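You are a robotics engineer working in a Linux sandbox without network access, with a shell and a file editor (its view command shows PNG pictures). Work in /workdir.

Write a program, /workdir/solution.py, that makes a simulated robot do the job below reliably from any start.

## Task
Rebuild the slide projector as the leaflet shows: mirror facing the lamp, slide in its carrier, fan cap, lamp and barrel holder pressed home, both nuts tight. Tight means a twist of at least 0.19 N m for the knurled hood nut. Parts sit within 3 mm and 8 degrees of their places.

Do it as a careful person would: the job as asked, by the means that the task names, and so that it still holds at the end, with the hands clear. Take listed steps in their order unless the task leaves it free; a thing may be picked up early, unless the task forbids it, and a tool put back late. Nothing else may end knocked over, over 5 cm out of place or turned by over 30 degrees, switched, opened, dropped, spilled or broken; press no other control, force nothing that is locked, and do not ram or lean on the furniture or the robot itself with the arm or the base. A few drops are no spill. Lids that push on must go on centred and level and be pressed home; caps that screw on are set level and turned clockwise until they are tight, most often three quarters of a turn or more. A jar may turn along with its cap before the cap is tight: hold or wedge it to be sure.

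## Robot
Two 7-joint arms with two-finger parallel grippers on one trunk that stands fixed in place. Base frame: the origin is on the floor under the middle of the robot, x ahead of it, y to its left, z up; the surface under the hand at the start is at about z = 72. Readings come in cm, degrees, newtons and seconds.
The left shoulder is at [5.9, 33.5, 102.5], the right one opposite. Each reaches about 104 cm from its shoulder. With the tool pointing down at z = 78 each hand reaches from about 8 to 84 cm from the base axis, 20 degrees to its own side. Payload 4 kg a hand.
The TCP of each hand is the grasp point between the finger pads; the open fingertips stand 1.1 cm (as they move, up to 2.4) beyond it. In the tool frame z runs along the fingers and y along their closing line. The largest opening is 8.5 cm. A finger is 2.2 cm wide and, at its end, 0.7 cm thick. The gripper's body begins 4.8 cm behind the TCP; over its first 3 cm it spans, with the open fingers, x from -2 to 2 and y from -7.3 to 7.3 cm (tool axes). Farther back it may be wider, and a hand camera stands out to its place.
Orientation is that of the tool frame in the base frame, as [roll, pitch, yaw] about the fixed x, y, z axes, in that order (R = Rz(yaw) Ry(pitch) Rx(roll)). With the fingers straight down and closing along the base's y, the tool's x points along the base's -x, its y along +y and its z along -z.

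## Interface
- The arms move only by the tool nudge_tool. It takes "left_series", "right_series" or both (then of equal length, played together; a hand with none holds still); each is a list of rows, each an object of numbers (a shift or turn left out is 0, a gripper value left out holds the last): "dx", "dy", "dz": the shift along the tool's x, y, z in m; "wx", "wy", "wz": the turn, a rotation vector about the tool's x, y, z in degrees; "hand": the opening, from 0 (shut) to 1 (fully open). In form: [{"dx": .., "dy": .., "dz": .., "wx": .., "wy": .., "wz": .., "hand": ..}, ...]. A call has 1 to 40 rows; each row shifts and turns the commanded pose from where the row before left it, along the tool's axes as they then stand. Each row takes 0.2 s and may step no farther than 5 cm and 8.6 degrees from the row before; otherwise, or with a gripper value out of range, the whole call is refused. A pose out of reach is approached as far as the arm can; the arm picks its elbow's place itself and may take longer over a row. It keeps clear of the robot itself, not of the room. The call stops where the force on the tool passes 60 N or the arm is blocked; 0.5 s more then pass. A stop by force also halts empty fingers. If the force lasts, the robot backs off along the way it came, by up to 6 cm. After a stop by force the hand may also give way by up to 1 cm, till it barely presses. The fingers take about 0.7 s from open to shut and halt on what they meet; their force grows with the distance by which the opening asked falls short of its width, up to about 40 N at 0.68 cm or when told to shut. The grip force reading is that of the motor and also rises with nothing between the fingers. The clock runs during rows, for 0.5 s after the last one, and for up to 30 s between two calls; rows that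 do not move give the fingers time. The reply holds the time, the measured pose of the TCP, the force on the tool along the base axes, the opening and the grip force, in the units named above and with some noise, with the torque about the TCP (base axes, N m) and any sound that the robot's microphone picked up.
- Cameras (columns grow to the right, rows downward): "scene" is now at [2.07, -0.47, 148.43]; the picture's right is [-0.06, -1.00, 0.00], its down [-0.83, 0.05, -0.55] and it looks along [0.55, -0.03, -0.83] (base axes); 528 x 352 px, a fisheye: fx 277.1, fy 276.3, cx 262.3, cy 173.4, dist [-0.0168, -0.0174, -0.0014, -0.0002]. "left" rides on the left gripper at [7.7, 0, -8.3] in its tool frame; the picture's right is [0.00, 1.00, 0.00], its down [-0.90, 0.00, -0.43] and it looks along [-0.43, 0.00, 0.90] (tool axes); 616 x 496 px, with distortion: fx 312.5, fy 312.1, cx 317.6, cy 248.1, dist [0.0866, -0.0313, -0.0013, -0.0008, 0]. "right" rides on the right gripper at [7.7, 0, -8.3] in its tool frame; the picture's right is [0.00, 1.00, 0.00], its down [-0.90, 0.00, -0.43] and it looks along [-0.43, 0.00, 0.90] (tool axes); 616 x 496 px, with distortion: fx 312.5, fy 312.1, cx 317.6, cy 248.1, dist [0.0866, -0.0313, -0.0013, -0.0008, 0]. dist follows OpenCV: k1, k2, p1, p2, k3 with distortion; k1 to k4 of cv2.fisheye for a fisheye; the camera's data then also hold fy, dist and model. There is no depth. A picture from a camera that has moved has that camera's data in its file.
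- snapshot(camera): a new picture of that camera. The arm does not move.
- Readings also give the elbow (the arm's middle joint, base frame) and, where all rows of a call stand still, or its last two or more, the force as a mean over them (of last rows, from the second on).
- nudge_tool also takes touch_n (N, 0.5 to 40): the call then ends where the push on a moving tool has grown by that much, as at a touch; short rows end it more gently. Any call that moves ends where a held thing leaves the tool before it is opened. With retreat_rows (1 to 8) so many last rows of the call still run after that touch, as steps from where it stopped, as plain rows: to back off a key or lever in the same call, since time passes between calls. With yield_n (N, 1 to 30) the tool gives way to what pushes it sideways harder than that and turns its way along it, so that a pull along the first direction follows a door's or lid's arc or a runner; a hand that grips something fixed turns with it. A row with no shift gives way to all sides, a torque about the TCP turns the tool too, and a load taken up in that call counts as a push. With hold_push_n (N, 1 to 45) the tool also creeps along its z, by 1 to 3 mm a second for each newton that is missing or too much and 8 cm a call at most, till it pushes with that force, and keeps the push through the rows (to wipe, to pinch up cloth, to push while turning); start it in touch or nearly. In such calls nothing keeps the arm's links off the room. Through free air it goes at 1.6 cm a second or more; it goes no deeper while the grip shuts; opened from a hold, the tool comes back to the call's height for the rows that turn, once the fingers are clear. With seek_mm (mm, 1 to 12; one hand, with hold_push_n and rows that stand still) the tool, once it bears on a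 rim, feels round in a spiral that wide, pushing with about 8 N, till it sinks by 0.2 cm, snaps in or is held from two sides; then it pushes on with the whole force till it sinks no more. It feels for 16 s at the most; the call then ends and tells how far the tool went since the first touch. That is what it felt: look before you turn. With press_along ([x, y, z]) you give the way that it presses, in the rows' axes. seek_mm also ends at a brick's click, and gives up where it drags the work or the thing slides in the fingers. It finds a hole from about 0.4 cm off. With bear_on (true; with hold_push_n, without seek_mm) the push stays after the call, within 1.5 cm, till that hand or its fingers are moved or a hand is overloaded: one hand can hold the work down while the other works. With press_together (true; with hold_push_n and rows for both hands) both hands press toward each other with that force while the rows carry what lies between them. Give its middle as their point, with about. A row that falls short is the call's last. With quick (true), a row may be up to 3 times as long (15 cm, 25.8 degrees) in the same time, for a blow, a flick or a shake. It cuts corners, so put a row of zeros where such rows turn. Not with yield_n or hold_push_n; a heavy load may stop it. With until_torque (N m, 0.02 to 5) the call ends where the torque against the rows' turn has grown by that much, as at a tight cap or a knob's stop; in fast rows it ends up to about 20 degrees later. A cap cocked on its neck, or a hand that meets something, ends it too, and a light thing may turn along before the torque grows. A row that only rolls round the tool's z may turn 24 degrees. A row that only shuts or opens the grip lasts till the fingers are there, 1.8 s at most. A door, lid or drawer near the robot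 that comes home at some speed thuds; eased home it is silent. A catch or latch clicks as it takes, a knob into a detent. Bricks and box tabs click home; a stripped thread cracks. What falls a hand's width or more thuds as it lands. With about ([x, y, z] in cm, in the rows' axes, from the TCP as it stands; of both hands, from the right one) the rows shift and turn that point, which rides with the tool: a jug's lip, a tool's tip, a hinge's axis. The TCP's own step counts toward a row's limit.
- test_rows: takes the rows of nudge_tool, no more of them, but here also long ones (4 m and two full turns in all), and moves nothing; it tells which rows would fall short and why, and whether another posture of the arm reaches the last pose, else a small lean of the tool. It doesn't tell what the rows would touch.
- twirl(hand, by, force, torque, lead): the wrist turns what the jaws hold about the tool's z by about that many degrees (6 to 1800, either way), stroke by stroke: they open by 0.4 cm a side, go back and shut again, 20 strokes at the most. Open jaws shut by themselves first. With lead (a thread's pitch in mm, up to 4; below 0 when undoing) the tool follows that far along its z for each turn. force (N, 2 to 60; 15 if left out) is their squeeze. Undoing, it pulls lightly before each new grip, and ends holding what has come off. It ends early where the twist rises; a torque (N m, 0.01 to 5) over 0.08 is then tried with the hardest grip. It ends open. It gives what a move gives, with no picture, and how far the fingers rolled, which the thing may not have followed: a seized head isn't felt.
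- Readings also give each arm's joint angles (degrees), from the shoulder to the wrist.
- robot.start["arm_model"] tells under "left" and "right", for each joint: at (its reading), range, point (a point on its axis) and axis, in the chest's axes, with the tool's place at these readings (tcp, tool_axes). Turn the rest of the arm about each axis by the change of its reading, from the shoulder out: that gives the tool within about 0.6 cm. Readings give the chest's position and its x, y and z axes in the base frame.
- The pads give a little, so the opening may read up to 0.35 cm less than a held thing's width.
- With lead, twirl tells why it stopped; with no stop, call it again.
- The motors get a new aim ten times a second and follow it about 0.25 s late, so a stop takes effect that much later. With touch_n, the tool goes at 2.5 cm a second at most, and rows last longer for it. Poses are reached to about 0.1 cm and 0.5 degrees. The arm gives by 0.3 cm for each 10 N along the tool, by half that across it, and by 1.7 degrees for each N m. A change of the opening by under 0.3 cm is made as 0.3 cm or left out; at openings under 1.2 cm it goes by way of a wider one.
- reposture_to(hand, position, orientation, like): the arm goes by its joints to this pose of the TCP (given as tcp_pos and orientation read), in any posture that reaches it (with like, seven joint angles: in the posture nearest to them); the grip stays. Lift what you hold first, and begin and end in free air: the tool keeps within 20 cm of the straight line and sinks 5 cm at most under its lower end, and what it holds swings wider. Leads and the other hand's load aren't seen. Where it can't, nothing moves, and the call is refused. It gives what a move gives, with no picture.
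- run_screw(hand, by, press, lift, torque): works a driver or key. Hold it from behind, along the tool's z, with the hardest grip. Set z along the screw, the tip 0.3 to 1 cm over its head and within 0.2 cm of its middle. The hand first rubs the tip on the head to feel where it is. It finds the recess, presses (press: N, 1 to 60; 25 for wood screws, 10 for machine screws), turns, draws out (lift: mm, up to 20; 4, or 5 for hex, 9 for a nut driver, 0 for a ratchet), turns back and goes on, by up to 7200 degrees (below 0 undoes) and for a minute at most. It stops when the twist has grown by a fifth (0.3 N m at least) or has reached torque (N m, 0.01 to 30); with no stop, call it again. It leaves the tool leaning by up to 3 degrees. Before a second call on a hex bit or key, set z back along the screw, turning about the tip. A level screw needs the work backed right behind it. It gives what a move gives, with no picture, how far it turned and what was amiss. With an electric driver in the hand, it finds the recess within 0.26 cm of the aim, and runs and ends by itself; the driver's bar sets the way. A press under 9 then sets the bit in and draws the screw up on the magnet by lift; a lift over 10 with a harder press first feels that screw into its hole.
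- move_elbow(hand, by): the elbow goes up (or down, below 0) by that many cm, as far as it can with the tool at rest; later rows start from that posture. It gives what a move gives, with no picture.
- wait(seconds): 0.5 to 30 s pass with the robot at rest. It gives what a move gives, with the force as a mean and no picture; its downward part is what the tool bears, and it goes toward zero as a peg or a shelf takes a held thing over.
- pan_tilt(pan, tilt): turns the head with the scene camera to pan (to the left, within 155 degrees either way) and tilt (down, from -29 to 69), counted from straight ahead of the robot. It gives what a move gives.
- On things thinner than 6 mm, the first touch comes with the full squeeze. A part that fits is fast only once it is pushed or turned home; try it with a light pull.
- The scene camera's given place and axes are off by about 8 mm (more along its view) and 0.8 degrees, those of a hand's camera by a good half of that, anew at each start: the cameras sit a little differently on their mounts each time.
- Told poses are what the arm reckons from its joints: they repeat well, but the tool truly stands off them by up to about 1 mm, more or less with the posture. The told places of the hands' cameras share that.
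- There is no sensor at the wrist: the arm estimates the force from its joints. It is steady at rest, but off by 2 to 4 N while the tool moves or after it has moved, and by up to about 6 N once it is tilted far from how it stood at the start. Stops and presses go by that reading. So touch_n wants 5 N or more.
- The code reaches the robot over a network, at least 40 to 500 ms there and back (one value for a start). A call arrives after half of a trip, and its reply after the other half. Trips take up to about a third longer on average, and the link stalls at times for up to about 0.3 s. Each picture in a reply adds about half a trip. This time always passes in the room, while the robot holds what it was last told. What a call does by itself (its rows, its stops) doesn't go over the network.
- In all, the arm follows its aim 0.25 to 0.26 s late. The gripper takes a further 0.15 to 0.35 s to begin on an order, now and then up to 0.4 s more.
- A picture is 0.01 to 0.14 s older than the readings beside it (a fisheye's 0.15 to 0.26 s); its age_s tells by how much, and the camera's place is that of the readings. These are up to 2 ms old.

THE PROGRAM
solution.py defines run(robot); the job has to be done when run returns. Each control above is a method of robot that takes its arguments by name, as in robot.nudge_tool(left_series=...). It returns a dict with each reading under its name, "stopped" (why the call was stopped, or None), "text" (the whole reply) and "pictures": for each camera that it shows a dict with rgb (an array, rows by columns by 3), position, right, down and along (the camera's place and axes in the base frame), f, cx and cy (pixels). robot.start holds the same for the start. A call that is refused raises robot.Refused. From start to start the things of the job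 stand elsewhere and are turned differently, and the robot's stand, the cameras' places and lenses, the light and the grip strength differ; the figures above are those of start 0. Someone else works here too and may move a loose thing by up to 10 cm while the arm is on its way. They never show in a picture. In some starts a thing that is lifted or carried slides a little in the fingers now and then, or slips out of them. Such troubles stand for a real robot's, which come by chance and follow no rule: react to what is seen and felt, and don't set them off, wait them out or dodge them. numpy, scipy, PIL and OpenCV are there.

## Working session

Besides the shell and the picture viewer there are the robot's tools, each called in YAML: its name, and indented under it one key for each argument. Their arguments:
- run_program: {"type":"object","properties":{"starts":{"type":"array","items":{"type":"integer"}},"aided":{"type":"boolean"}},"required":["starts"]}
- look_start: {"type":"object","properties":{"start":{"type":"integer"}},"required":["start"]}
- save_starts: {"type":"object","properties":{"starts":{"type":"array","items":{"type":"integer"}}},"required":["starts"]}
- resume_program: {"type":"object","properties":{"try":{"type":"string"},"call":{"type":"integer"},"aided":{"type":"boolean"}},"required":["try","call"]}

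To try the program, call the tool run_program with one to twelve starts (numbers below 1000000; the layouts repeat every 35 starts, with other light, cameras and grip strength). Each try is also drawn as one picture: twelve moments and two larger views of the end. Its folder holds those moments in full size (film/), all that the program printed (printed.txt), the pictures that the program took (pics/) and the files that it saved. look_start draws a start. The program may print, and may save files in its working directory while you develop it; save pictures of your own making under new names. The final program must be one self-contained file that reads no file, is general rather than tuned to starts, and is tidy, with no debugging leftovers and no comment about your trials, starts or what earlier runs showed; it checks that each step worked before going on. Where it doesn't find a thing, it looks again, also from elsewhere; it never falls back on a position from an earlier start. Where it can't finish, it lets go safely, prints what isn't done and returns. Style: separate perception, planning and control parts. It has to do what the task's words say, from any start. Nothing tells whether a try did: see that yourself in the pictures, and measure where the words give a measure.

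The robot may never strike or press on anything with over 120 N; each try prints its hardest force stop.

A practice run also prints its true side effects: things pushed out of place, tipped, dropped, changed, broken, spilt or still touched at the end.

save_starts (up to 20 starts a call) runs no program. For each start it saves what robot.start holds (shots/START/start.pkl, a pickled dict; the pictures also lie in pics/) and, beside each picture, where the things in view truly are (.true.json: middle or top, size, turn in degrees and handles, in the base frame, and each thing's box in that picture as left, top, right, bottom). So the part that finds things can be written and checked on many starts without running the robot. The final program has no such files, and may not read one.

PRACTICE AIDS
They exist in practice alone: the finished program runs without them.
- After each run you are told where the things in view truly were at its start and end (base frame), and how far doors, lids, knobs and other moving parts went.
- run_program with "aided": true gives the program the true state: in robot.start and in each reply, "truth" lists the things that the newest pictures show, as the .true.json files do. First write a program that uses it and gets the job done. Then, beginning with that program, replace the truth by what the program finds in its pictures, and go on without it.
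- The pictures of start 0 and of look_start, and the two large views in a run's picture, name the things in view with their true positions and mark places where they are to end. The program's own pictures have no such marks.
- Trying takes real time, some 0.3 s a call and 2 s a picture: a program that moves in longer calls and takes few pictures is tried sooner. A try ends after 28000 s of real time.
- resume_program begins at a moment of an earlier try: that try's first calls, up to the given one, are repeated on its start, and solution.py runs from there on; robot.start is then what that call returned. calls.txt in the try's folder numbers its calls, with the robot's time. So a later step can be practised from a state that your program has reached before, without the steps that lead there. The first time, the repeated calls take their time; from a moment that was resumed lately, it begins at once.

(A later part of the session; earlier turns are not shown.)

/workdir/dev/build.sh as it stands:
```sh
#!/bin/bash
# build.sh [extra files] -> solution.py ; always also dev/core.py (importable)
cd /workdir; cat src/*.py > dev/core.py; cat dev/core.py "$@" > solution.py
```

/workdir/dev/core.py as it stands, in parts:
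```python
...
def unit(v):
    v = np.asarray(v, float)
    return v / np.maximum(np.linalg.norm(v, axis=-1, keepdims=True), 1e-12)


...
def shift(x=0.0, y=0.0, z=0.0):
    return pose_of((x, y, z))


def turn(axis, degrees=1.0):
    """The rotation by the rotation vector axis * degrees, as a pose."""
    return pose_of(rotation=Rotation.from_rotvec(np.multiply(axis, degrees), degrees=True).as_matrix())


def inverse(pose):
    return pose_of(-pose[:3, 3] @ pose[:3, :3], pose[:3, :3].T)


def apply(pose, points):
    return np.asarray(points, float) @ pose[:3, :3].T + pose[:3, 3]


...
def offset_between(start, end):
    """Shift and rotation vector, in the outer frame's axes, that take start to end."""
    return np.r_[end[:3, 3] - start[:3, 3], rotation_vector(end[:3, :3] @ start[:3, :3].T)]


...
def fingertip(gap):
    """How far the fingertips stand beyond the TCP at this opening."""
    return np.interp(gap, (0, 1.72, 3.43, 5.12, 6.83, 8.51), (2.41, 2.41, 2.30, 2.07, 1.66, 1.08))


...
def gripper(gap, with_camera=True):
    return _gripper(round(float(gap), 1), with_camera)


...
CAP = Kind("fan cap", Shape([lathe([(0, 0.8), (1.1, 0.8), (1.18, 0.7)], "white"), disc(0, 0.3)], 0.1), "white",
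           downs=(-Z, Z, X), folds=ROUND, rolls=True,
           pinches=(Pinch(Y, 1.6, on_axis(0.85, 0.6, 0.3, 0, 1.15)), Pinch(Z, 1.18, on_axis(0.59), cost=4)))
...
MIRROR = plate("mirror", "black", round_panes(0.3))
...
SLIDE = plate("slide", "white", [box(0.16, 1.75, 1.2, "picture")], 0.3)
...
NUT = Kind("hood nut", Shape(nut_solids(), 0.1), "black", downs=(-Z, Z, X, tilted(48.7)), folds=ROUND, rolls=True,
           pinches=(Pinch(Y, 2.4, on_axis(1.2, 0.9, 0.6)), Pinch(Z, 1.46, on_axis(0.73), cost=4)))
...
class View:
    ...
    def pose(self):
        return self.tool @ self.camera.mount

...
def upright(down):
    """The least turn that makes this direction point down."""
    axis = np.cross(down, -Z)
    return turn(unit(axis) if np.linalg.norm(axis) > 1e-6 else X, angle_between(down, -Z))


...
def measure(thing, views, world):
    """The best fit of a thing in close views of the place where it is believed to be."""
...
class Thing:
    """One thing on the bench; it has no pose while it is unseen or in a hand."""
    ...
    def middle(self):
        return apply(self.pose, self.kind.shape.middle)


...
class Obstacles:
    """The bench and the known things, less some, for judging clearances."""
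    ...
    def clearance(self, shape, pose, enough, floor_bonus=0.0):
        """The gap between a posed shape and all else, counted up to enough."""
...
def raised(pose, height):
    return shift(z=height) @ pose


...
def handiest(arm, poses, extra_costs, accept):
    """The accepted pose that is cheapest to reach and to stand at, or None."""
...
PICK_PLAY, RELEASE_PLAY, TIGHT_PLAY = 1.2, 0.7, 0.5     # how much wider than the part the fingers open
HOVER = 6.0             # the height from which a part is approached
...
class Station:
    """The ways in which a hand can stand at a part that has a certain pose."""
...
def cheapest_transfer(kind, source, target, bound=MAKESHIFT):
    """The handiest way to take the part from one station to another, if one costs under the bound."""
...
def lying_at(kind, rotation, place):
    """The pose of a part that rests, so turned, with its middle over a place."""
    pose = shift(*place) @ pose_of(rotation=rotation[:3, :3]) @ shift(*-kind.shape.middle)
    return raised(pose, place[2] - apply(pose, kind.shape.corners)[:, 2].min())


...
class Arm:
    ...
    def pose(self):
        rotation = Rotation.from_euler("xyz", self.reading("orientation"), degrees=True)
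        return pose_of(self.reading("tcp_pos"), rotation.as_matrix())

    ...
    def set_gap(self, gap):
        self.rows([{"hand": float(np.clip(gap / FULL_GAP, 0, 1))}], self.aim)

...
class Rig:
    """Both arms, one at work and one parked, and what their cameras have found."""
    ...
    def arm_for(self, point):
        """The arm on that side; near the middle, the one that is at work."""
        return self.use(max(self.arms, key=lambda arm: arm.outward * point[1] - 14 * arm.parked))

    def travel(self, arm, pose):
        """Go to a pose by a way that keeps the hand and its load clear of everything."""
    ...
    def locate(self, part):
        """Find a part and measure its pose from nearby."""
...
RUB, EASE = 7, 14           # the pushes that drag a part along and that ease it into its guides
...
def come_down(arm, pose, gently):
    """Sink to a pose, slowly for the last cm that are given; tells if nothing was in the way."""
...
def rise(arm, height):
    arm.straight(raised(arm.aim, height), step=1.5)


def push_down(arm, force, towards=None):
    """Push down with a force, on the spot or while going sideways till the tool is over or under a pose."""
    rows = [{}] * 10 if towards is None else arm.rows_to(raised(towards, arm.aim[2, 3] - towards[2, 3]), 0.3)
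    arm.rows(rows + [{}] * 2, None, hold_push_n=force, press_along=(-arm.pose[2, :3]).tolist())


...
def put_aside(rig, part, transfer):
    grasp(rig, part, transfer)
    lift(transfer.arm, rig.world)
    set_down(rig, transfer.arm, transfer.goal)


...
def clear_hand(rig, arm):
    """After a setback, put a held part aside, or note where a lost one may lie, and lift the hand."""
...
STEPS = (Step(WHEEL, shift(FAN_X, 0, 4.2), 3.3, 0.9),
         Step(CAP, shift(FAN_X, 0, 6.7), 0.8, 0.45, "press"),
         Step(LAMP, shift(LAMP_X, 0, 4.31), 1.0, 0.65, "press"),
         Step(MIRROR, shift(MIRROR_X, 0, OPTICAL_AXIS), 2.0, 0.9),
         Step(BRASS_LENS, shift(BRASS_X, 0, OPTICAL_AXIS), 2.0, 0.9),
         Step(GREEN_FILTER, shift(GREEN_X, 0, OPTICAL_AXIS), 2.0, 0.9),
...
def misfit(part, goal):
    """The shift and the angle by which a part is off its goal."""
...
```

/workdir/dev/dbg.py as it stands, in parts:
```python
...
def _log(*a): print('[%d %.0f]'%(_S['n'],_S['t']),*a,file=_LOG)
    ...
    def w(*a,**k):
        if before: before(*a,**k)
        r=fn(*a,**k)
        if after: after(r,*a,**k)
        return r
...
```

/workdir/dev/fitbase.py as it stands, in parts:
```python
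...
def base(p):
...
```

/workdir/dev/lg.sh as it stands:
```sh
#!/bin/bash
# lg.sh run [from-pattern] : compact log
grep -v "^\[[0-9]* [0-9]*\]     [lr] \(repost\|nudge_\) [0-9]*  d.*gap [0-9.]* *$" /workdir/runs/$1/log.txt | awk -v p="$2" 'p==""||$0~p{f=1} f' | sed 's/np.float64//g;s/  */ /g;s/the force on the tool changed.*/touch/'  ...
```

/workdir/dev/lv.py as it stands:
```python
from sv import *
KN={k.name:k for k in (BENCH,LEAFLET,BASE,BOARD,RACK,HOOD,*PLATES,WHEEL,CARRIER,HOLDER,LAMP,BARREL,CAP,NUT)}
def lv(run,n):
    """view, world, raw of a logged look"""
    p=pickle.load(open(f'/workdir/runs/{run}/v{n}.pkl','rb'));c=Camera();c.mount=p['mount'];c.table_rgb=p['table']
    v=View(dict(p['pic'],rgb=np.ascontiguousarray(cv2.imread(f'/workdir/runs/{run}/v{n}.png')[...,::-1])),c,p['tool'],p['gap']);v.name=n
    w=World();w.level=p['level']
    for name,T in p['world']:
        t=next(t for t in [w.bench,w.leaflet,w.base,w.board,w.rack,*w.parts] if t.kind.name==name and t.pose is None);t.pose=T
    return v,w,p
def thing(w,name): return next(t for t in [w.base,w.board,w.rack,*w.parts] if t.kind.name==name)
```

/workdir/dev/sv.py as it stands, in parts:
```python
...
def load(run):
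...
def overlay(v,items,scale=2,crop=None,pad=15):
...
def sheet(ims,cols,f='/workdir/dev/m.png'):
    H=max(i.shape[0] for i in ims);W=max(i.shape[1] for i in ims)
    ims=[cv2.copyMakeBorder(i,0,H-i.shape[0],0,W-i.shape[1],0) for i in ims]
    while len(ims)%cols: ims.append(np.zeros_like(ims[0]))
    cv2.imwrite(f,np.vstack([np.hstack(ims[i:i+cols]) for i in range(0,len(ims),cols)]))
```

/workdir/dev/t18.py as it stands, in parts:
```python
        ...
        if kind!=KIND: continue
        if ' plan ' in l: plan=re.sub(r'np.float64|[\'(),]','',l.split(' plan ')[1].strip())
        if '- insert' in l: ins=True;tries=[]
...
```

resume_program:
  try: "030_start153"
  call: 776

```text
start 153: the program ran to its end; ended at 2418 s after 337 calls; force stops 0; side effects: none; picture: runs/032_start153/film.png
truly, at the start (base frame, cm): lamp mirror middle [55.3, 33.2, 75.7], turned -111.0 degrees; brass-framed lens middle [52.1, 24.5, 75.7], turned -111.0 degrees; green heat filter middle [56.4, 36.1, 75.7], turned -111.0 degrees; steel-framed lens middle [53.1, 27.4, 75.7], turned -111.0 degrees; fan wheel middle [46.8, -29.7, 73.2], turned 180.0 degrees; slide carrier middle [44.1, -1.8, 74.3], turned -93.0 degrees; colour slide middle [54.2, 30.3, 75.7], turned -111.0 degrees; lens barrel middle [60.9, -20.3, 75.2], turned 1.0 degrees; lamp hood middle [74.2, 27.8, 76.9], turned -82.0 degrees; fan cap middle [73.1, 13.2, 72.6], turned 159.0 degrees; projector lamp middle [77.4, 2.9, 73.2], turned -145.0 degrees; barrel holder middle [64.8, -33.4, 73.3], turned -88.0 degrees; knurled hood nut middle [47.6, -12.7, 72.7], turned 55.0 degrees; knurled hood nut middle [79.1, -40.1, 72.7], turned 45.0 degrees; projector base middle [59.3, 1.7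, 77.9], turned -90.0 degrees; projector parts board middle [67.1, -23.3, 73.4], turned -92.0 degrees
truly, at the end (base frame, cm): lamp mirror middle [50.3, 8.5, 72.3], turned 86.0 degrees; slide carrier middle [59.6, -5.0, 77.3], turned -90.0 degrees; colour slide middle [59.5, -5.0, 78.5], turned -90.0 degrees; lens barrel middle [59.4, -9.8, 78.5], turned -90.0 degrees; lamp hood middle [59.5, 5.9, 79.9], turned -90.0 degrees; barrel holder middle [59.5, -9.4, 78.6], turned -90.0 degrees; knurled hood nut middle [56.1, 12.8, 83.6], turned 62.0 degrees; glass globe middle [56.2, -56.0, 78.8], turned -90.0 degrees; lock lever middle [54.0, 47.3, 74.1], turned -90.0 degrees; lock bolt middle [54.0, 57.4, 74.8], turned -90.0 degrees; globe gasket middle [56.2, -46.2, 74.2], turned -90.0 degrees; lock parts board middle [59.5, 52.5, 72.9], turned -90.0 degrees; wire guard middle [66.0, -51.0, 79.7], turned -90.0 degrees; lens rack middle [54.2, 30.3, 73.3], turned -111.0 degrees; light base middle [61.8, -71.0, 75.9], turned -90.0 degrees; lock plate middle [57.8, 75.0, 76.1], turned -90.0 degrees
Setback: the barrel holder is not in the fingers.
The projector is rebuilt.
```

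```bash
cd /workdir && sed -n '544,590p' runs/030_start153/log.txt | sed 's/np.float64//g;s/  */ /g' | cut -c1-220; ls runs/030_start153 | grep -v '^v[0-9]\|^state'; cat runs/030_start153/printed.txt | cut -c1-200
```

```text
[523 931] == mirror real 637
[524 937] r repost 0 d [-23.54 -57.25 14.46] miss [-0.06 0. -0.05 0. -0.1 0.2 ] F [0. 1. 0.5] gap 8.53 
[525 941] l repost 0 d [ 21.13 -15.75 -17.25] miss [-0.06 -0.02 0.04 -0.04 -0.14 -0.18] F [-0.8 0.8 0.9] gap 8.53 
[528 948] l repost 0 d [-1.93 -3.33 0.01] miss [ 0.02 -0.03 0.01 0.2 -0.3 0.15] F [-0.9 0. 1. ] gap 8.53 
[530 949] rack sup 0.64 seen 2945 col 0.00 ft 1.0 m 0.32 [ 0.04 0.01 0.02 0. -0. 0.06]
[530 949] contrast 0.11 [1. 0. 0.]
[530 949] contrast 0.83 [-1. -0. 0.]
[530 949] REVERSED
[530 949] located mirror [ 55.36 33.24 75.68 0. 0. -110.62] off goal [-4.12 25.28 -2.82] 20.6 
[530 949] plan True ('left', (0.3), (5.0), 'lean 0 cam -0.0 hd -111', 'lean 0 cam +0.0 hd -90')
[530 949] - grasp
[531 953] l repost 0 d [ 0.09 2.24 -0.57] miss [ 0.03 -0.06 0.01 0.29 0.21 0.32] F [ 0. -1.2 0.7] gap 8.53 
[533 954] refine [533] sup 0.70 seen 540 col 0.11 ft 1.0 m 0.39 [-0. 0.04 -0.04 2.18 -0.94 -0.37]
[534 955] l nudge_ 1 d [0.01 0.08 0.01] miss [ 0.03 0.02 0.02 -0.02 0.22 -0.08] F [-0.5 -1. 1.6] gap 6.24 
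[535 958] l nudge_ 4 {'touch_n': 12} d [-0.06 0. -4.9 ] miss [-0.03 -0.02 -0.04 -0.02 0.22 0.29] F [ 0.1 -1. 1.2] gap 6.24 
[536 960] l nudge_ 5 {'touch_n': 7} d [ 0.01 0.07 -1.23] miss [-0.02 0.05 -0.07 -0.02 0.22 -0.21] F [ 1.3 -0.6 2.4] gap 6.24 
[537 962] l nudge_ 1 d [0.02 0. 0.07] miss [ 0. 0.05 -0. 0.04 0.09 -0.21] F [ 1.3 -0.6 2.4] gap 5.0 
[538 966] l nudge_ 6 {'touch_n': 14} d [-0.02 -0.05 7.96] miss [-0.02 -0. -0.04 0.04 0.09 -0.21] F [-1.2 -0.6 -1.7] gap 5.0 
[540 966] hand v540 sup 0.72 seen 722 col 0.00 ft 1.0 m 0.33 [ 0.06 -0.01 0.04 -0.02 0.03 0.02] 
[540 966] - insert
[541 968] l nudge_ 2 d [-0.04 0.03 7.4 ] miss [-0.04 0.03 -0.02 0.04 0.09 0.1 ] F [ 0.3 0.8 -0.5] gap 5.0 
[542 971] l repost 0 d [ 4.19 -25.31 0.03] miss [ 0.03 -0.02 0.01 0.09 -0.02 0.17] F [ 0.5 0.3 -0.5] gap 5.0 
[543 972] l nudge_ 1 d [-0.03 -0.04 -3.94] miss [ 0. -0.06 0.07 0.09 -0.12 0.17] F [-0.4 -0.1 0. ] gap 5.0 
[545 973] hand v545 sup 0.53 seen 730 col 0.00 ft 1.0 m 0.24 [-0. 0.01 -0. -0.08 -0. 0.11] 
[545 973] base sup 0.55 seen 2631 col 0.00 ft 1.0 m 0.27 [ 0. 0.05 -0.01 -0. -0. -0.03]
[546 977] l nudge_ 4 {'touch_n': 12} d [ 0.01 0.04 -5.3 ] miss [-0.04 -0. 0. 0.1 0.05 0.09] F [ 0.6 -1.1 1.3] gap 5.0 
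[548 978] hand v548 sup 0.61 seen 721 col 0.00 ft 1.0 m 0.28 [ 0.02 0.01 0.02 0.03 0.02 -0.01] 
[548 978] base sup 0.53 seen 5766 col 0.00 ft 1.0 m 0.26 [ 0. -0.02 0.02 -0. -0. -0.05]
[549 979] l nudge_ 1 d [-0.01 0.02 -0.57] miss [-0.06 0.01 -0.01 0.07 0.02 0.15] F [-0.1 -0.6 1.8] gap 5.0 
[550 982] l nudge_ 12 {'touch_n': 7} d [ 0.06 0.04 -2.72] miss [0. 0.05 0.17 0.17 0.13 0.05] F [-2.8 1. 4.6] gap 5.0 
[551 983] l nudge_ 1 d [-0.01 0. 0.01] miss [-0.01 0. 0.01 -0.1 -0.1 -0. ] F [-1.2 -0.1 2.1] gap 5.0 
[551 983] part in base frame [-6.25 -0.01 6.4 -0.02 0.07 0.05]
[551 983] - let_go
[552 984] l nudge_ 1 d [0. 0.01 0. ] miss [-0.01 0.01 0.01 -0.1 -0.1 -0. ] F [-1.4 -0.8 1.5] gap 5.68 
[553 986] l nudge_ 4 d [-0.02 -0.02 6.04] miss [-0.03 -0.01 0.05 -0.1 -0.1 -0. ] F [-1.2 0.4 -1. ] gap 5.68 
[553 986] == mirror real 659
[554 987] l nudge_ 1 d [ 0. 0. -0.02] miss [-0.03 -0.01 0.03 -0.1 -0.1 -0. ] F [-1.3 0.4 -0.9] gap 8.53 
[555 989] l nudge_ 2 d [-0.01 0.03 4.66] miss [-0.01 0.03 0.02 0. 0. 0. ] F [-0.4 -0.9 -0.6] gap 8.53 
[556 998] l repost 0 d [ 0.01 2.07 -0.01] miss [-0.01 0.06 0.01 -0.2 0.2 -0.23] F [-0.1 -0.1 0.4] gap 8.53 
[557 999] l nudge_ 1 d [ 0.01 -0.06 -4.02] miss [ 0. -0. -0.01 -0.2 0.2 -0.23] F [-0.6 -0.3 1. ] gap 8.53 
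[560 1002] l nudge_ 2 d [-0.02 0.02 3.99] miss [-0.02 0.02 -0.01 0. -0. -0.1 ] F [ 0.1 -1.4 -0.1] gap 8.53 
[561 1010] l repost 0 d [ 1.13 -4.1 0.02] miss [ 0.02 0.01 0.01 -0.17 -0.1 0.2 ] F [-1. -1.1 0.3] gap 8.53 
[562 1011] l nudge_ 2 d [-0.06 0.02 -4.01] miss [-0.04 0.03 0.04 -0.12 -0.19 0.28] F [-0.9 -0.9 0.4] gap 8.53 
[564 1012] base sup 0.60 seen 7425 col 0.00 ft 1.0 m 0.30 [-0.04 -0. 0.05 -0.01 0.01 0.03]
[564 1012] located mirror [ 59.43 8.1 78.54 0. 0. -89.22] off goal [-0.02 0.11 -0.02] 0.8 
[564 1012] == brass-framed lens real 666
[565 1015] l repost 0 d [-8.4 16.17 0.05] miss [ 0.05 -0.01 0.05 -0.1 -0.2 0.17] F [ 0.6 -1.7 0.7] gap 8.53 
calls.txt
film
film.png
log.txt
pics
printed.txt
solution.py
Setback: the lamp does not go in.
Setback: the lamp does not go in.
Setback: there is no clear way.
Setback: the hood nut slipped from the fingers.
Setback: there is no way to take hold of the hood nut.
Setback: there is no way to take hold of the hood nut.
Setback: there is no way to take hold of the hood nut.
Setback: there is no way to take hold of the hood nut.
Setback: there is no way to take hold of the hood nut.
Setback: there is no way to take hold of the hood nut.
Setback: there is no way to take hold of the hood nut.
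Setback: there is no way to take hold of the hood nut.
Setback: there is no way to take hold of the hood nut.
Not done: hood nut, slide carrier, slide, lens barrel, barrel holder.
```

View /workdir/runs/032_start153/film.png

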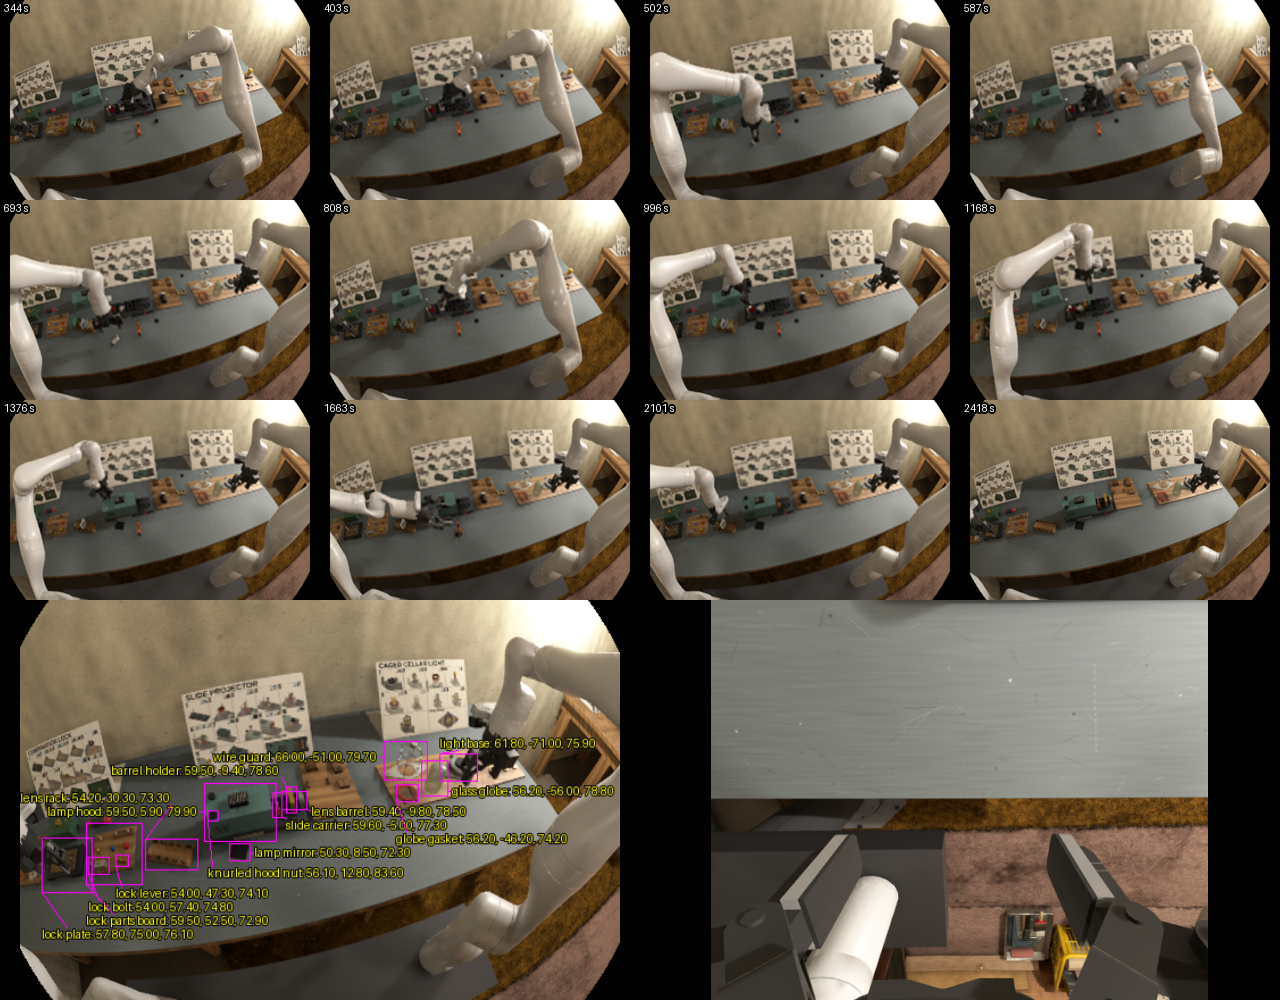

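```bash
cd /workdir/dev && ls ../runs/030_start153/v5[4-6]*.png; cat > t19.py <<'E'
from lv import *
V=[lv('030_start153',n) for n in (559,564)];w=V[1][1];m=thing(w,'mirror');m.carrier=w.base;views=[v[0] for v in V]
f=measure(m,views,w);print(f.support,f.seen,f.colours,f.merit,offset_between(m.pose,f.pose))
sheet([overlay(v,[],1) if 0 else (255*(v.rgb[...,::-1]/255.)**.7).astype(np.uint8) for v in [lv('030_start153',548)[0]]+views]+[overlay(views[0],[(MIRROR.shape,f.pose)],crop=490,pad=60)],2)
E
python3 t19.py
```

```text
../runs/030_start153/v540.png
../runs/030_start153/v545.png
../runs/030_start153/v548.png
../runs/030_start153/v55.png
../runs/030_start153/v559.png
../runs/030_start153/v564.png
../runs/030_start153/v568.png
0.6636114061790969 790.4044317778329 0.040691987 0.3334936854443143 [-0.04818073  0.13648519  0.03948216  2.86349591  0.46058562  0.78523473]
```

View /workdir/dev/m.png

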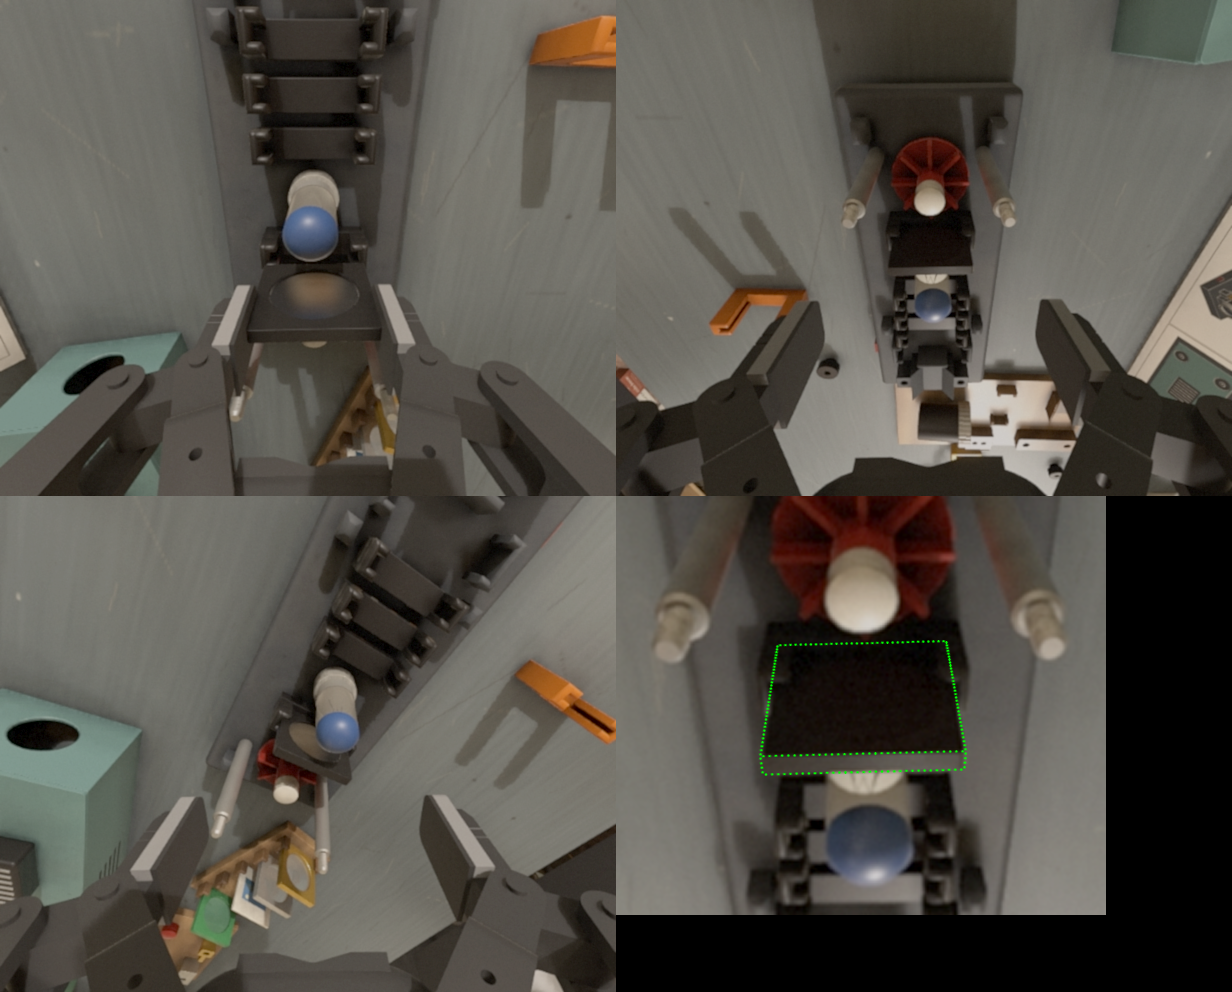

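```bash
cd /workdir && dev/lg.sh 032_start153 "" 200 | head -60; ls runs/030_start153/film; python3 -c "
import cv2
a=cv2.imread('runs/030_start153/film.png');cv2.imwrite('dev/m.png',a[400:,:])"
```

```text
[776 0] == hood nut real 468
[784 1591] refine [781, 784] sup 0.19 seen 370 col -0.74 ft 0.8 m 0.00 [ 0.38 -0.63 0.16 -13.37 -20.99 0.18]
[784 1591] near sup 0.00 seen 0 col 0.00 ft 1.0 m 0.00 None
[784 1591] near sup 0.55 seen 149 col -0.14 ft 0.9 m 0.13 [ 43.66 -1.67 73.79 -92.15 56.37 85.17]
[784 1591] near sup 0.42 seen 416 col 0.07 ft 1.0 m 0.21 [ 59.58 -14.83 73.25 -45.78 43.29 82.39]
[784 1591] near sup 0.33 seen 462 col 0.10 ft 1.0 m 0.17 [ 61.83 -13.35 73.52 52.02 65.45 -62.13]
[784 1591] near sup 0.00 seen 0 col 0.00 ft 1.0 m 0.00 None
[784 1591] search hood nut sup 0.42 seen 416 col 0.07 ft 1.0 m 0.21 [ 59.58 -14.83 73.25 -45.78 43.29 82.39]
[809 1630] search hood nut sup 0.75 seen 260 col 0.38 ft 1.0 m 0.52 [ 42.02 -0.21 73.44 -179.69 -0.32 0.71]
[815 1642] refine [812, 815] sup 0.68 seen 639 col 0.65 ft 1.0 m 0.66 [ 0.04 0.01 0.08 -2.98 1.22 -0.55]
[815 1642] near sup 0.67 seen 643 col 0.64 ft 1.0 m 0.66 [ 42.06 -0.2 73.52 177.3 -1.85 -2.37]
[815 1642] refine [812, 815] sup 0.62 seen 1586 col 0.21 ft 1.0 m 0.42 [ 0. -0.43 0.02 -2.41 -0.12 5.87]
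[815 1642] near sup 0.73 seen 1605 col 0.20 ft 1.0 m 0.50 [44.1 -2.23 72.11 0.06 0.4 94.32]
[815 1642] located hood nut [ 42.04 -0.23 73.52 -180. 0.57 -0. ] off goal [-14.04 -13.04 -10.81] 179.9 
[815 1642] plan False ('left', (12.7), (2.4), 'lean 60 cam +0.9 hd -90', 'lean 30 cam -0.5 hd 180')
[815 1642] - grasp
[820 1672] refine [820] sup 0.63 seen 336 col 0.62 ft 1.0 m 0.58 [ 0.05 0.05 0. -0.15 0.03 0.02]
[822 1677] l nudge_ 4 {'touch_n': 12} d [ 0.03 0.03 -4.76] miss [ 0.03 -0.03 -0. -0.1 -0.05 0.13] F [0.3 0.5 0.5] gap 3.68 
[823 1678] l nudge_ 5 {'touch_n': 7} d [-0.03 0. -1.19] miss [ 0. -0.03 0.01 -0.2 0. 0.04] F [ 0.4 -0.2 -0.3] gap 3.64 
[825 1684] l nudge_ 5 {'touch_n': 14} d [ 0.02 -0.01 7.42] miss [ 0.03 -0.03 -0.02 -0.1 -0.05 0.13] F [ 0.5 -1.3 -2.1] gap 2.37 
[827 1684] hand v827 sup 0.65 seen 420 col 0.00 ft 1.0 m 0.29 [-0.04 -0.01 -0.03 0. 0.02 -0. ] 
[827 1684] - set_down
[832 1707] hand v832 sup 0.50 seen 420 col 0.00 ft 1.0 m 0.22 [-0. -0. -0. -0. -0. -0.] 
[833 1710] l nudge_ 3 {'touch_n': 12} d [-0.07 -0.03 -3.15] miss [-0.01 -0.06 0.04 -0.17 0.01 0.01] F [-0.3 -0.3 2.1] gap 2.37 
[834 1712] l nudge_ 5 {'touch_n': 7} d [ 0.03 0.03 -0.68] miss [ 0.02 -0.03 0.46 -0.17 0.01 0.01] F [-1.6 -0.2 1.5] gap 2.37 touch
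[834 1712] part in base frame [ -9.66 -19.18 1.35 -69.3 69.14 69.22]
[834 1712] - let_go
[836 1714] == hood nut real 529
[843 1727] refine [840, 843] sup 0.42 seen 430 col -0.29 ft 1.0 m 0.08 [ 0.09 -0.5 -0.22 0.56 12.73 9.51]
[843 1727] near sup 0.76 seen 443 col 0.42 ft 1.0 m 0.61 [40.33 9.76 73.21 1.84 90.37 0.21]
[843 1727] located hood nut [40.33 9.76 73.2 1.83 89.98 0.21] off goal [-15.03 -3.06 -10.39] 89.9 
[843 1727] plan False ('left', (2.6), (2.4), 'lean 15 cam +0.3 hd 179', 'lean 26 cam -0.4 hd -90')
[843 1727] - grasp
[846 1743] refine [846] sup 0.67 seen 249 col 0.39 ft 1.0 m 0.48 [ 0.02 -0.02 -0.01 0. -0.07 -0.18]
[848 1748] l nudge_ 4 {'touch_n': 12} d [-0.05 -0.07 -4.86] miss [-0.02 -0.02 -0.04 0.05 0. 0.25] F [-0.6 -0.5 2.4] gap 3.64 
[849 1750] l nudge_ 5 {'touch_n': 7} d [ 0.06 -0.01 -1.16] miss [ 0.04 -0.03 0. 0.05 0. 0.35] F [-1.3 -0.5 1.6] gap 3.64 
[851 1754] l nudge_ 3 {'touch_n': 14} d [-0.06 -0.04 3.99] miss [-0.03 -0.04 0. 0.05 0. 0.05] F [-0.3 0.5 -1.5] gap 2.39 
[853 1754] hand v853 sup 0.61 seen 322 col 0.00 ft 1.0 m 0.26 [ 0.03 -0. 0.02 0. 0.01 -0. ] 
[853 1754] - set_down
[856 1763] hand v856 sup 0.53 seen 321 col 0.00 ft 1.0 m 0.22 [-0. 0. -0. 0. 0.02 -0. ] 
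[857 1766] l nudge_ 3 {'touch_n': 12} d [-0.01 0.01 -3.18] miss [-0. -0.03 -0. 0.17 -0.09 -0.04] F [ 0.5 -2.7 2.7] gap 2.39 
[858 1768] l nudge_ 5 {'touch_n': 7} d [ 0.04 0. -0.78] miss [ 0.04 -0.03 0.32 0.37 -0.18 -0.08] F [-1.2 -1.8 8.7] gap 2.39 
[858 1768] part in base frame [ -9.14 -18.42 0.52 -73.54 -0.31 164.1 ]
[858 1768] - let_go
[860 1771] == hood nut real 551
[867 1781] refine [864, 867] sup 0.17 seen 493 col -0.31 ft 1.0 m 0.03 [ 0.38 -0.25 0.4 -16.15 -5.12 3.48]
[867 1781] near sup 0.86 seen 470 col 0.61 ft 1.0 m 0.84 [41.08 10.11 71.99 1.78 -1.54 -0.35]
[867 1781] located hood nut [41.06 10.08 71.99 -0. 0. -0.35] off goal [-15.02 -2.72 -10.87] 0.1 
[867 1781] plan True ('left', (0.7), (2.4), 'lean 0 cam +0.0 hd -60', 'lean 0 cam -0.0 hd -30')
[867 1781] - grasp
[870 1788] refine [870] sup 0.82 seen 234 col 0.58 ft 1.0 m 0.70 [-0.02 0.01 0. 0.27 0.11 -0. ]
[872 1792] l nudge_ 4 {'touch_n': 12} d [-0.05 -0.02 -4.82] miss [-0. -0.04 0. -0.01 0.22 0.15] F [ 1.1 -0.7 3. ] gap 3.56 
[873 1794] l nudge_ 5 {'touch_n': 7} d [ 0.03 0.04 -1.18] miss [0.03 0. 0.02 0.04 0.14 0.15] F [-0.9 -1.5 2.4] gap 3.56 
[875 1798] l nudge_ 3 {'touch_n': 14} d [ 0. -0.05 3.97] miss [ 0.06 -0.06 -0.01 0.04 0.14 0.25] F [ 1.1 -1. -0.6] gap 2.37 
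[877 1799] hand v877 sup 0.76 seen 264 col 0.00 ft 1.0 m 0.31 [-0.01 -0. -0.01 0.01 -0.02 0. ] 
[877 1799] - insert
[880 1802] hand v880 sup 0.75 seen 264 col 0.00 ft 1.0 m 0.31 [-0. -0. -0. 0.01 -0.02 0. ] 
[880 1802] base sup 0.78 seen 244 col 0.00 ft 1.0 m 0.31 [-0.06 0.01 -0. -0. 0. 0.11]
[881 1804] l nudge_ 2 {'touch_n': 12} d [-0.11 0.01 -2.83] miss [ 0.06 0. -0.08 -0.14 -0.03 -0.2 ] F [-0.6 -0.8 1.4] gap 2.37 
[883 1805] hand v883 sup 0.76 seen 264 col 0.00 ft 1.0 m 0.31 [ 0.01 -0. 0. 0.01 -0.02 0. ] 
00_0s.png
01_66s.png
02_100s.png
03_198s.png
04_276s.png
05_425s.png
06_588s.png
07_864s.png
08_1011s.png
09_1247s.png
10_1531s.png
11_1804s.png
```

View /workdir/dev/m.png

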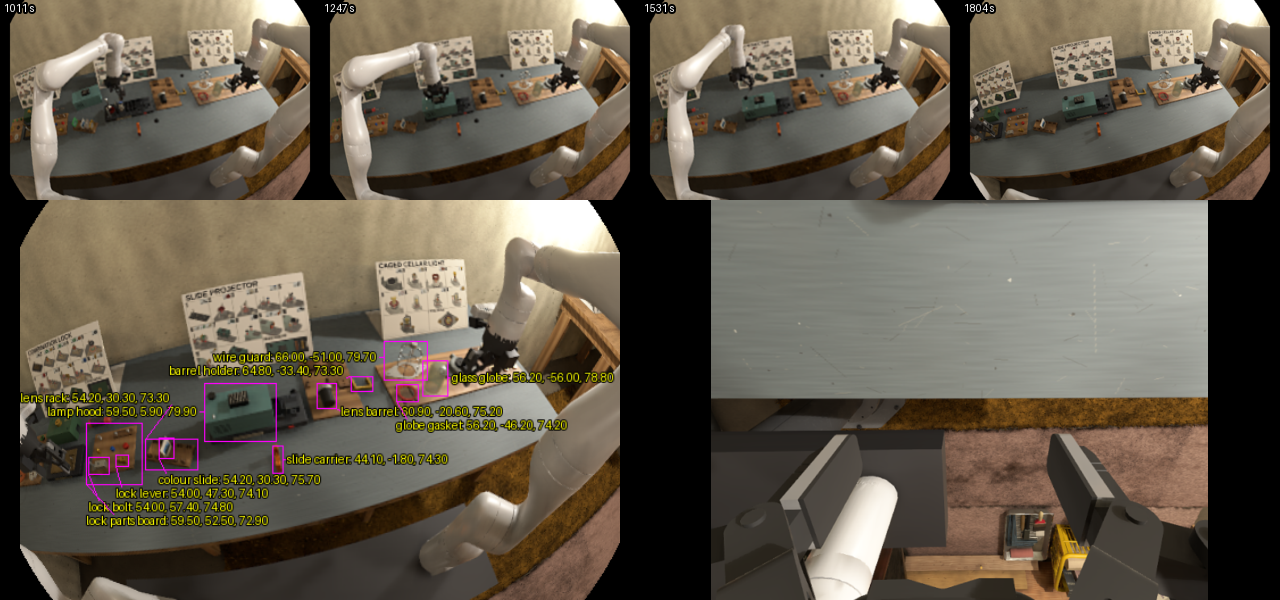

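```bash
cd /workdir/dev && cat > x2.py <<'E'

# ---- experiment: leave parts against the base's walls before the job starts
def _mischief(rig,part,down,x,side):
    w=rig.world;rig.locate(part);k=part.kind;ob=Obstacles(w,[part]);rng=np.random.default_rng(int(abs(w.base.pose[0,3])*100)+x+50)
    src=Station(rig.arms,k,part.pose,ob,PICK_PLAY);best=None
    for x2,sd in product((x,x+4,x-4,x+8,x-8),(side,-side)):
        place=apply(w.base.pose,(x2,sd*(5.6+k.shape.radius+4),0));place[2]=w.level
        for yaw in rng.permutation(12)*30+rng.uniform(0,30):
            rest=lying_at(k,turn(Z,yaw)@upright(down),place)
            if min(ob.clearance(k.shape,shift(*w.base.pose[:3,1]*-sd*d)@rest,1.5,floor_bonus=2) for d in (0,2))<1.5: continue
            best=cheapest_transfer(k,src,Station(rig.arms,k,rest,ob,PICK_PLAY))
            if best: break
        if best: break
    if not best: return _log('MISCHIEF no way',k.name)
    put_aside(rig,part,best);rig.locate(part)
    pts=apply(part.pose,k.shape.cloud);gap=abs(apply(inverse(w.base.pose),pts)[:,1]).min()-5.62
    way=w.base.pose[:3,1]*-sd*(gap+0.2);arm=rig.arm_for(part.middle);ob=Obstacles(w,[part])
    spot=part.middle[:2]-unit(way)[:2]*0.25*k.shape.radius
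    tools=np.array([shift(*spot,pts[:,2].max())@turn(unit(np.cross(Z,way)),-lean)@turn(Z,yaw)@turn(X,180)@shift(z=-fingertip(0)) for lean in (15,30) for yaw in range(0,360,15)])
    tool=handiest(arm,tools,0,lambda t:min(ob.clearance(gripper(0),shift(*way*s)@t,0.1,floor_bonus=1) for s in (0,1))>=0)
    if tool is None: return _log('MISCHIEF no tool',k.name)
    arm.set_gap(0);rig.travel(arm,raised(tool,4));come_down(arm,raised(tool,-0.3),1.8);push_down(arm,RUB,shift(*way)@tool);rise(arm,HOVER)
    before=part.middle;part.pose=shift(*way)@part.pose;rig.locate(part)
    _log('MISCHIEF',k.name,'wanted',way.round(2),'got',(part.middle-before).round(2),'in base',apply(inverse(w.base.pose),part.middle).round(2),'down',(-part.pose[2,:3]).round(2))
_gb=Rig.get_bearings
def _gb2(rig):
    _gb(rig);w=rig.world;P=lambda k:[p for p in w.parts if p.kind is k][-1]
    for k,down,x,side in ((MIRROR,X,-8,-1),(SLIDE,X,-6,1),(CAP,X,3,-1),(NUT,X,6,1)):
        try: _mischief(rig,P(k),down,x,side)
        except Setback:
            for arm in rig.arms:
                if not arm.parked: clear_hand(rig,arm)
    return True
Rig.get_bearings=_gb2
E
./build.sh dev/dbg.py dev/x2.py
cat > t20.py <<'E'
"""Would a seat that is still empty pass the check?  Uses the check views of the step before."""
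from lv import *
import re,collections
res=collections.defaultdict(list)
for d in sorted(glob.glob('/workdir/runs/029_*')+glob.glob('/workdir/runs/030_*')):
    run=d.split('/')[-1];ns=sorted(int(f.split('/v')[-1][:-4]) for f in glob.glob(d+'/v*.pkl'));first={}
    for f in glob.glob(d+'/state*.pkl'):
        n=int(f.split('state')[1][:-4]);s=pickle.load(open(f,'rb'))['step'];first[s]=min(first.get(s,9999),n)
    for s,n in first.items():
        if s==0: continue
        L=[lv(run,m) for m in [m for m in ns if m<=n][-2:]];w=L[-1][1];k=STEPS[s].kind
        goal=w.base.pose@STEPS[s].seat
        part=max((p for p in w.parts if p.kind is k),key=lambda p:99 if p.pose is None else np.linalg.norm(apply(inverse(w.base.pose),p.middle)[:2]/(14,5)))
        part.pose,part.carrier=goal,w.base
        for p in w.parts:
            if p.pose is not None and (abs(apply(inverse(w.base.pose),p.middle)[:2])<(15,5)).all(): p.carrier=w.base
        f=measure(part,[l[0] for l in L],w);o,a=misfit(Thing(k,f.pose),goal)
        res[k.name].append((round(f.support,2),int(f.seen),round(f.colours,2),bool(f.confirms or f.convinces),round(np.linalg.norm(o),2),run[-3:]))
for k,L in res.items(): print(k,sum(l[3] for l in L),len(L),[(float(l[0]),l[1],float(l[2]),l[3],float(l[4]),l[5]) for l in sorted(L,key=lambda l:(l[3],l[0]))[::-1][:4]])
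E
python3 t20.py
```

```text
hood 0 24 [(0.22, 3035, -0.7400000095367432, False, 0.27, '157'), (0.2, 3154, -0.7599999904632568, False, 0.3, '158'), (0.2, 3089, -0.75, False, 0.19, '156'), (0.2, 3076, -0.7200000286102295, False, 0.28, '145')]
fan cap 0 24 [(0.54, 379, -0.46000000834465027, False, 0.24, '145'), (0.5, 380, -0.4000000059604645, False, 0.12, '142'), (0.49, 377, -0.4099999964237213, False, 0.2, '155'), (0.49, 398, -0.44999998807907104, False, 0.33, '146')]
hood nut 0 48 [(0.27, 344, -0.8999999761581421, False, 0.44, '155'), (0.27, 324, -0.9100000262260437, False, 0.4, '147'), (0.26, 347, -0.9300000071525574, False, 0.19, '146'), (0.25, 329, -0.9200000166893005, False, 0.44, '153')]
brass-framed lens 0 24 [(0.46, 1042, -0.8799999952316284, False, 0.43, '157'), (0.45, 989, -0.7900000214576721, False, 0.45, '155'), (0.42, 876, -0.75, False, 0.36, '150'), (0.42, 935, -0.6700000166893005, False, 0.26, '138')]
steel-framed lens 0 24 [(0.42, 991, -0.6299999952316284, False, 0.42, '147'), (0.41, 1019, -0.6700000166893005, False, 0.32, '144'), (0.4, 958, -0.6000000238418579, False, 0.38, '142'), (0.39, 980, -0.6200000047683716, False, 0.25, '155')]
mirror 0 24 [(0.44, 814, -0.4099999964237213, False, 0.37, '155'), (0.33, 832, -0.4099999964237213, False, 0.6, '149'), (0.33, 953, -0.5299999713897705, False, 0.69, '144'), (0.33, 824, -0.4399999976158142, False, 0.18, '143')]
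lamp 0 24 [(0.43, 495, -0.550000011920929, False, 0.59, '140'), (0.42, 499, -0.5600000023841858, False, 0.61, '154'), (0.37, 680, -0.5799999833106995, False, 0.62, '144'), (0.31, 621, -0.75, False, 0.72, '147')]
slide carrier 0 23 [(0.62, 18, -0.8999999761581421, False, 0.23, '145'), (0.0, 0, -0.8700000047683716, False, 0.0, '158'), (0.0, 0, -0.7799999713897705, False, 0.0, '157'), (0.0, 0, -0.7900000214576721, False, 0.0, '156')]
slide 19 23 [(0.55, 776, -0.3400000035762787, True, 0.4, '147'), (0.54, 889, -0.2800000011920929, True, 0.14, '154'), (0.54, 716, -0.23999999463558197, True, 0.45, '145'), (0.52, 780, -0.28999999165534973, True, 0.26, '141')]
green heat filter 0 24 [(0.41, 907, -0.6499999761581421, False, 0.4, '155'), (0.41, 853, -0.6800000071525574, False, 0.46, '154'), (0.41, 967, -0.699999988079071, False, 0.33, '144'), (0.39, 966, -0.6700000166893005, False, 0.52, '141')]
barrel holder 0 23 [(0.23, 792, -0.9100000262260437, False, 0.38, '143'), (0.22, 878, -0.800000011920929, False, 0.36, '152'), (0.22, 976, -0.8899999856948853, False, 0.25, '144'), (0.21, 948, -0.9200000166893005, False, 0.21, '137')]
lens barrel 0 23 [(0.43, 1242, -0.7400000095367432, False, 0.84, '149'), (0.41, 1199, -0.7599999904632568, False, 0.64, '155'), (0.41, 1076, -0.7699999809265137, False, 0.3, '141'), (0.4, 1096, -0.7599999904632568, False, 0.24, '154')]
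```

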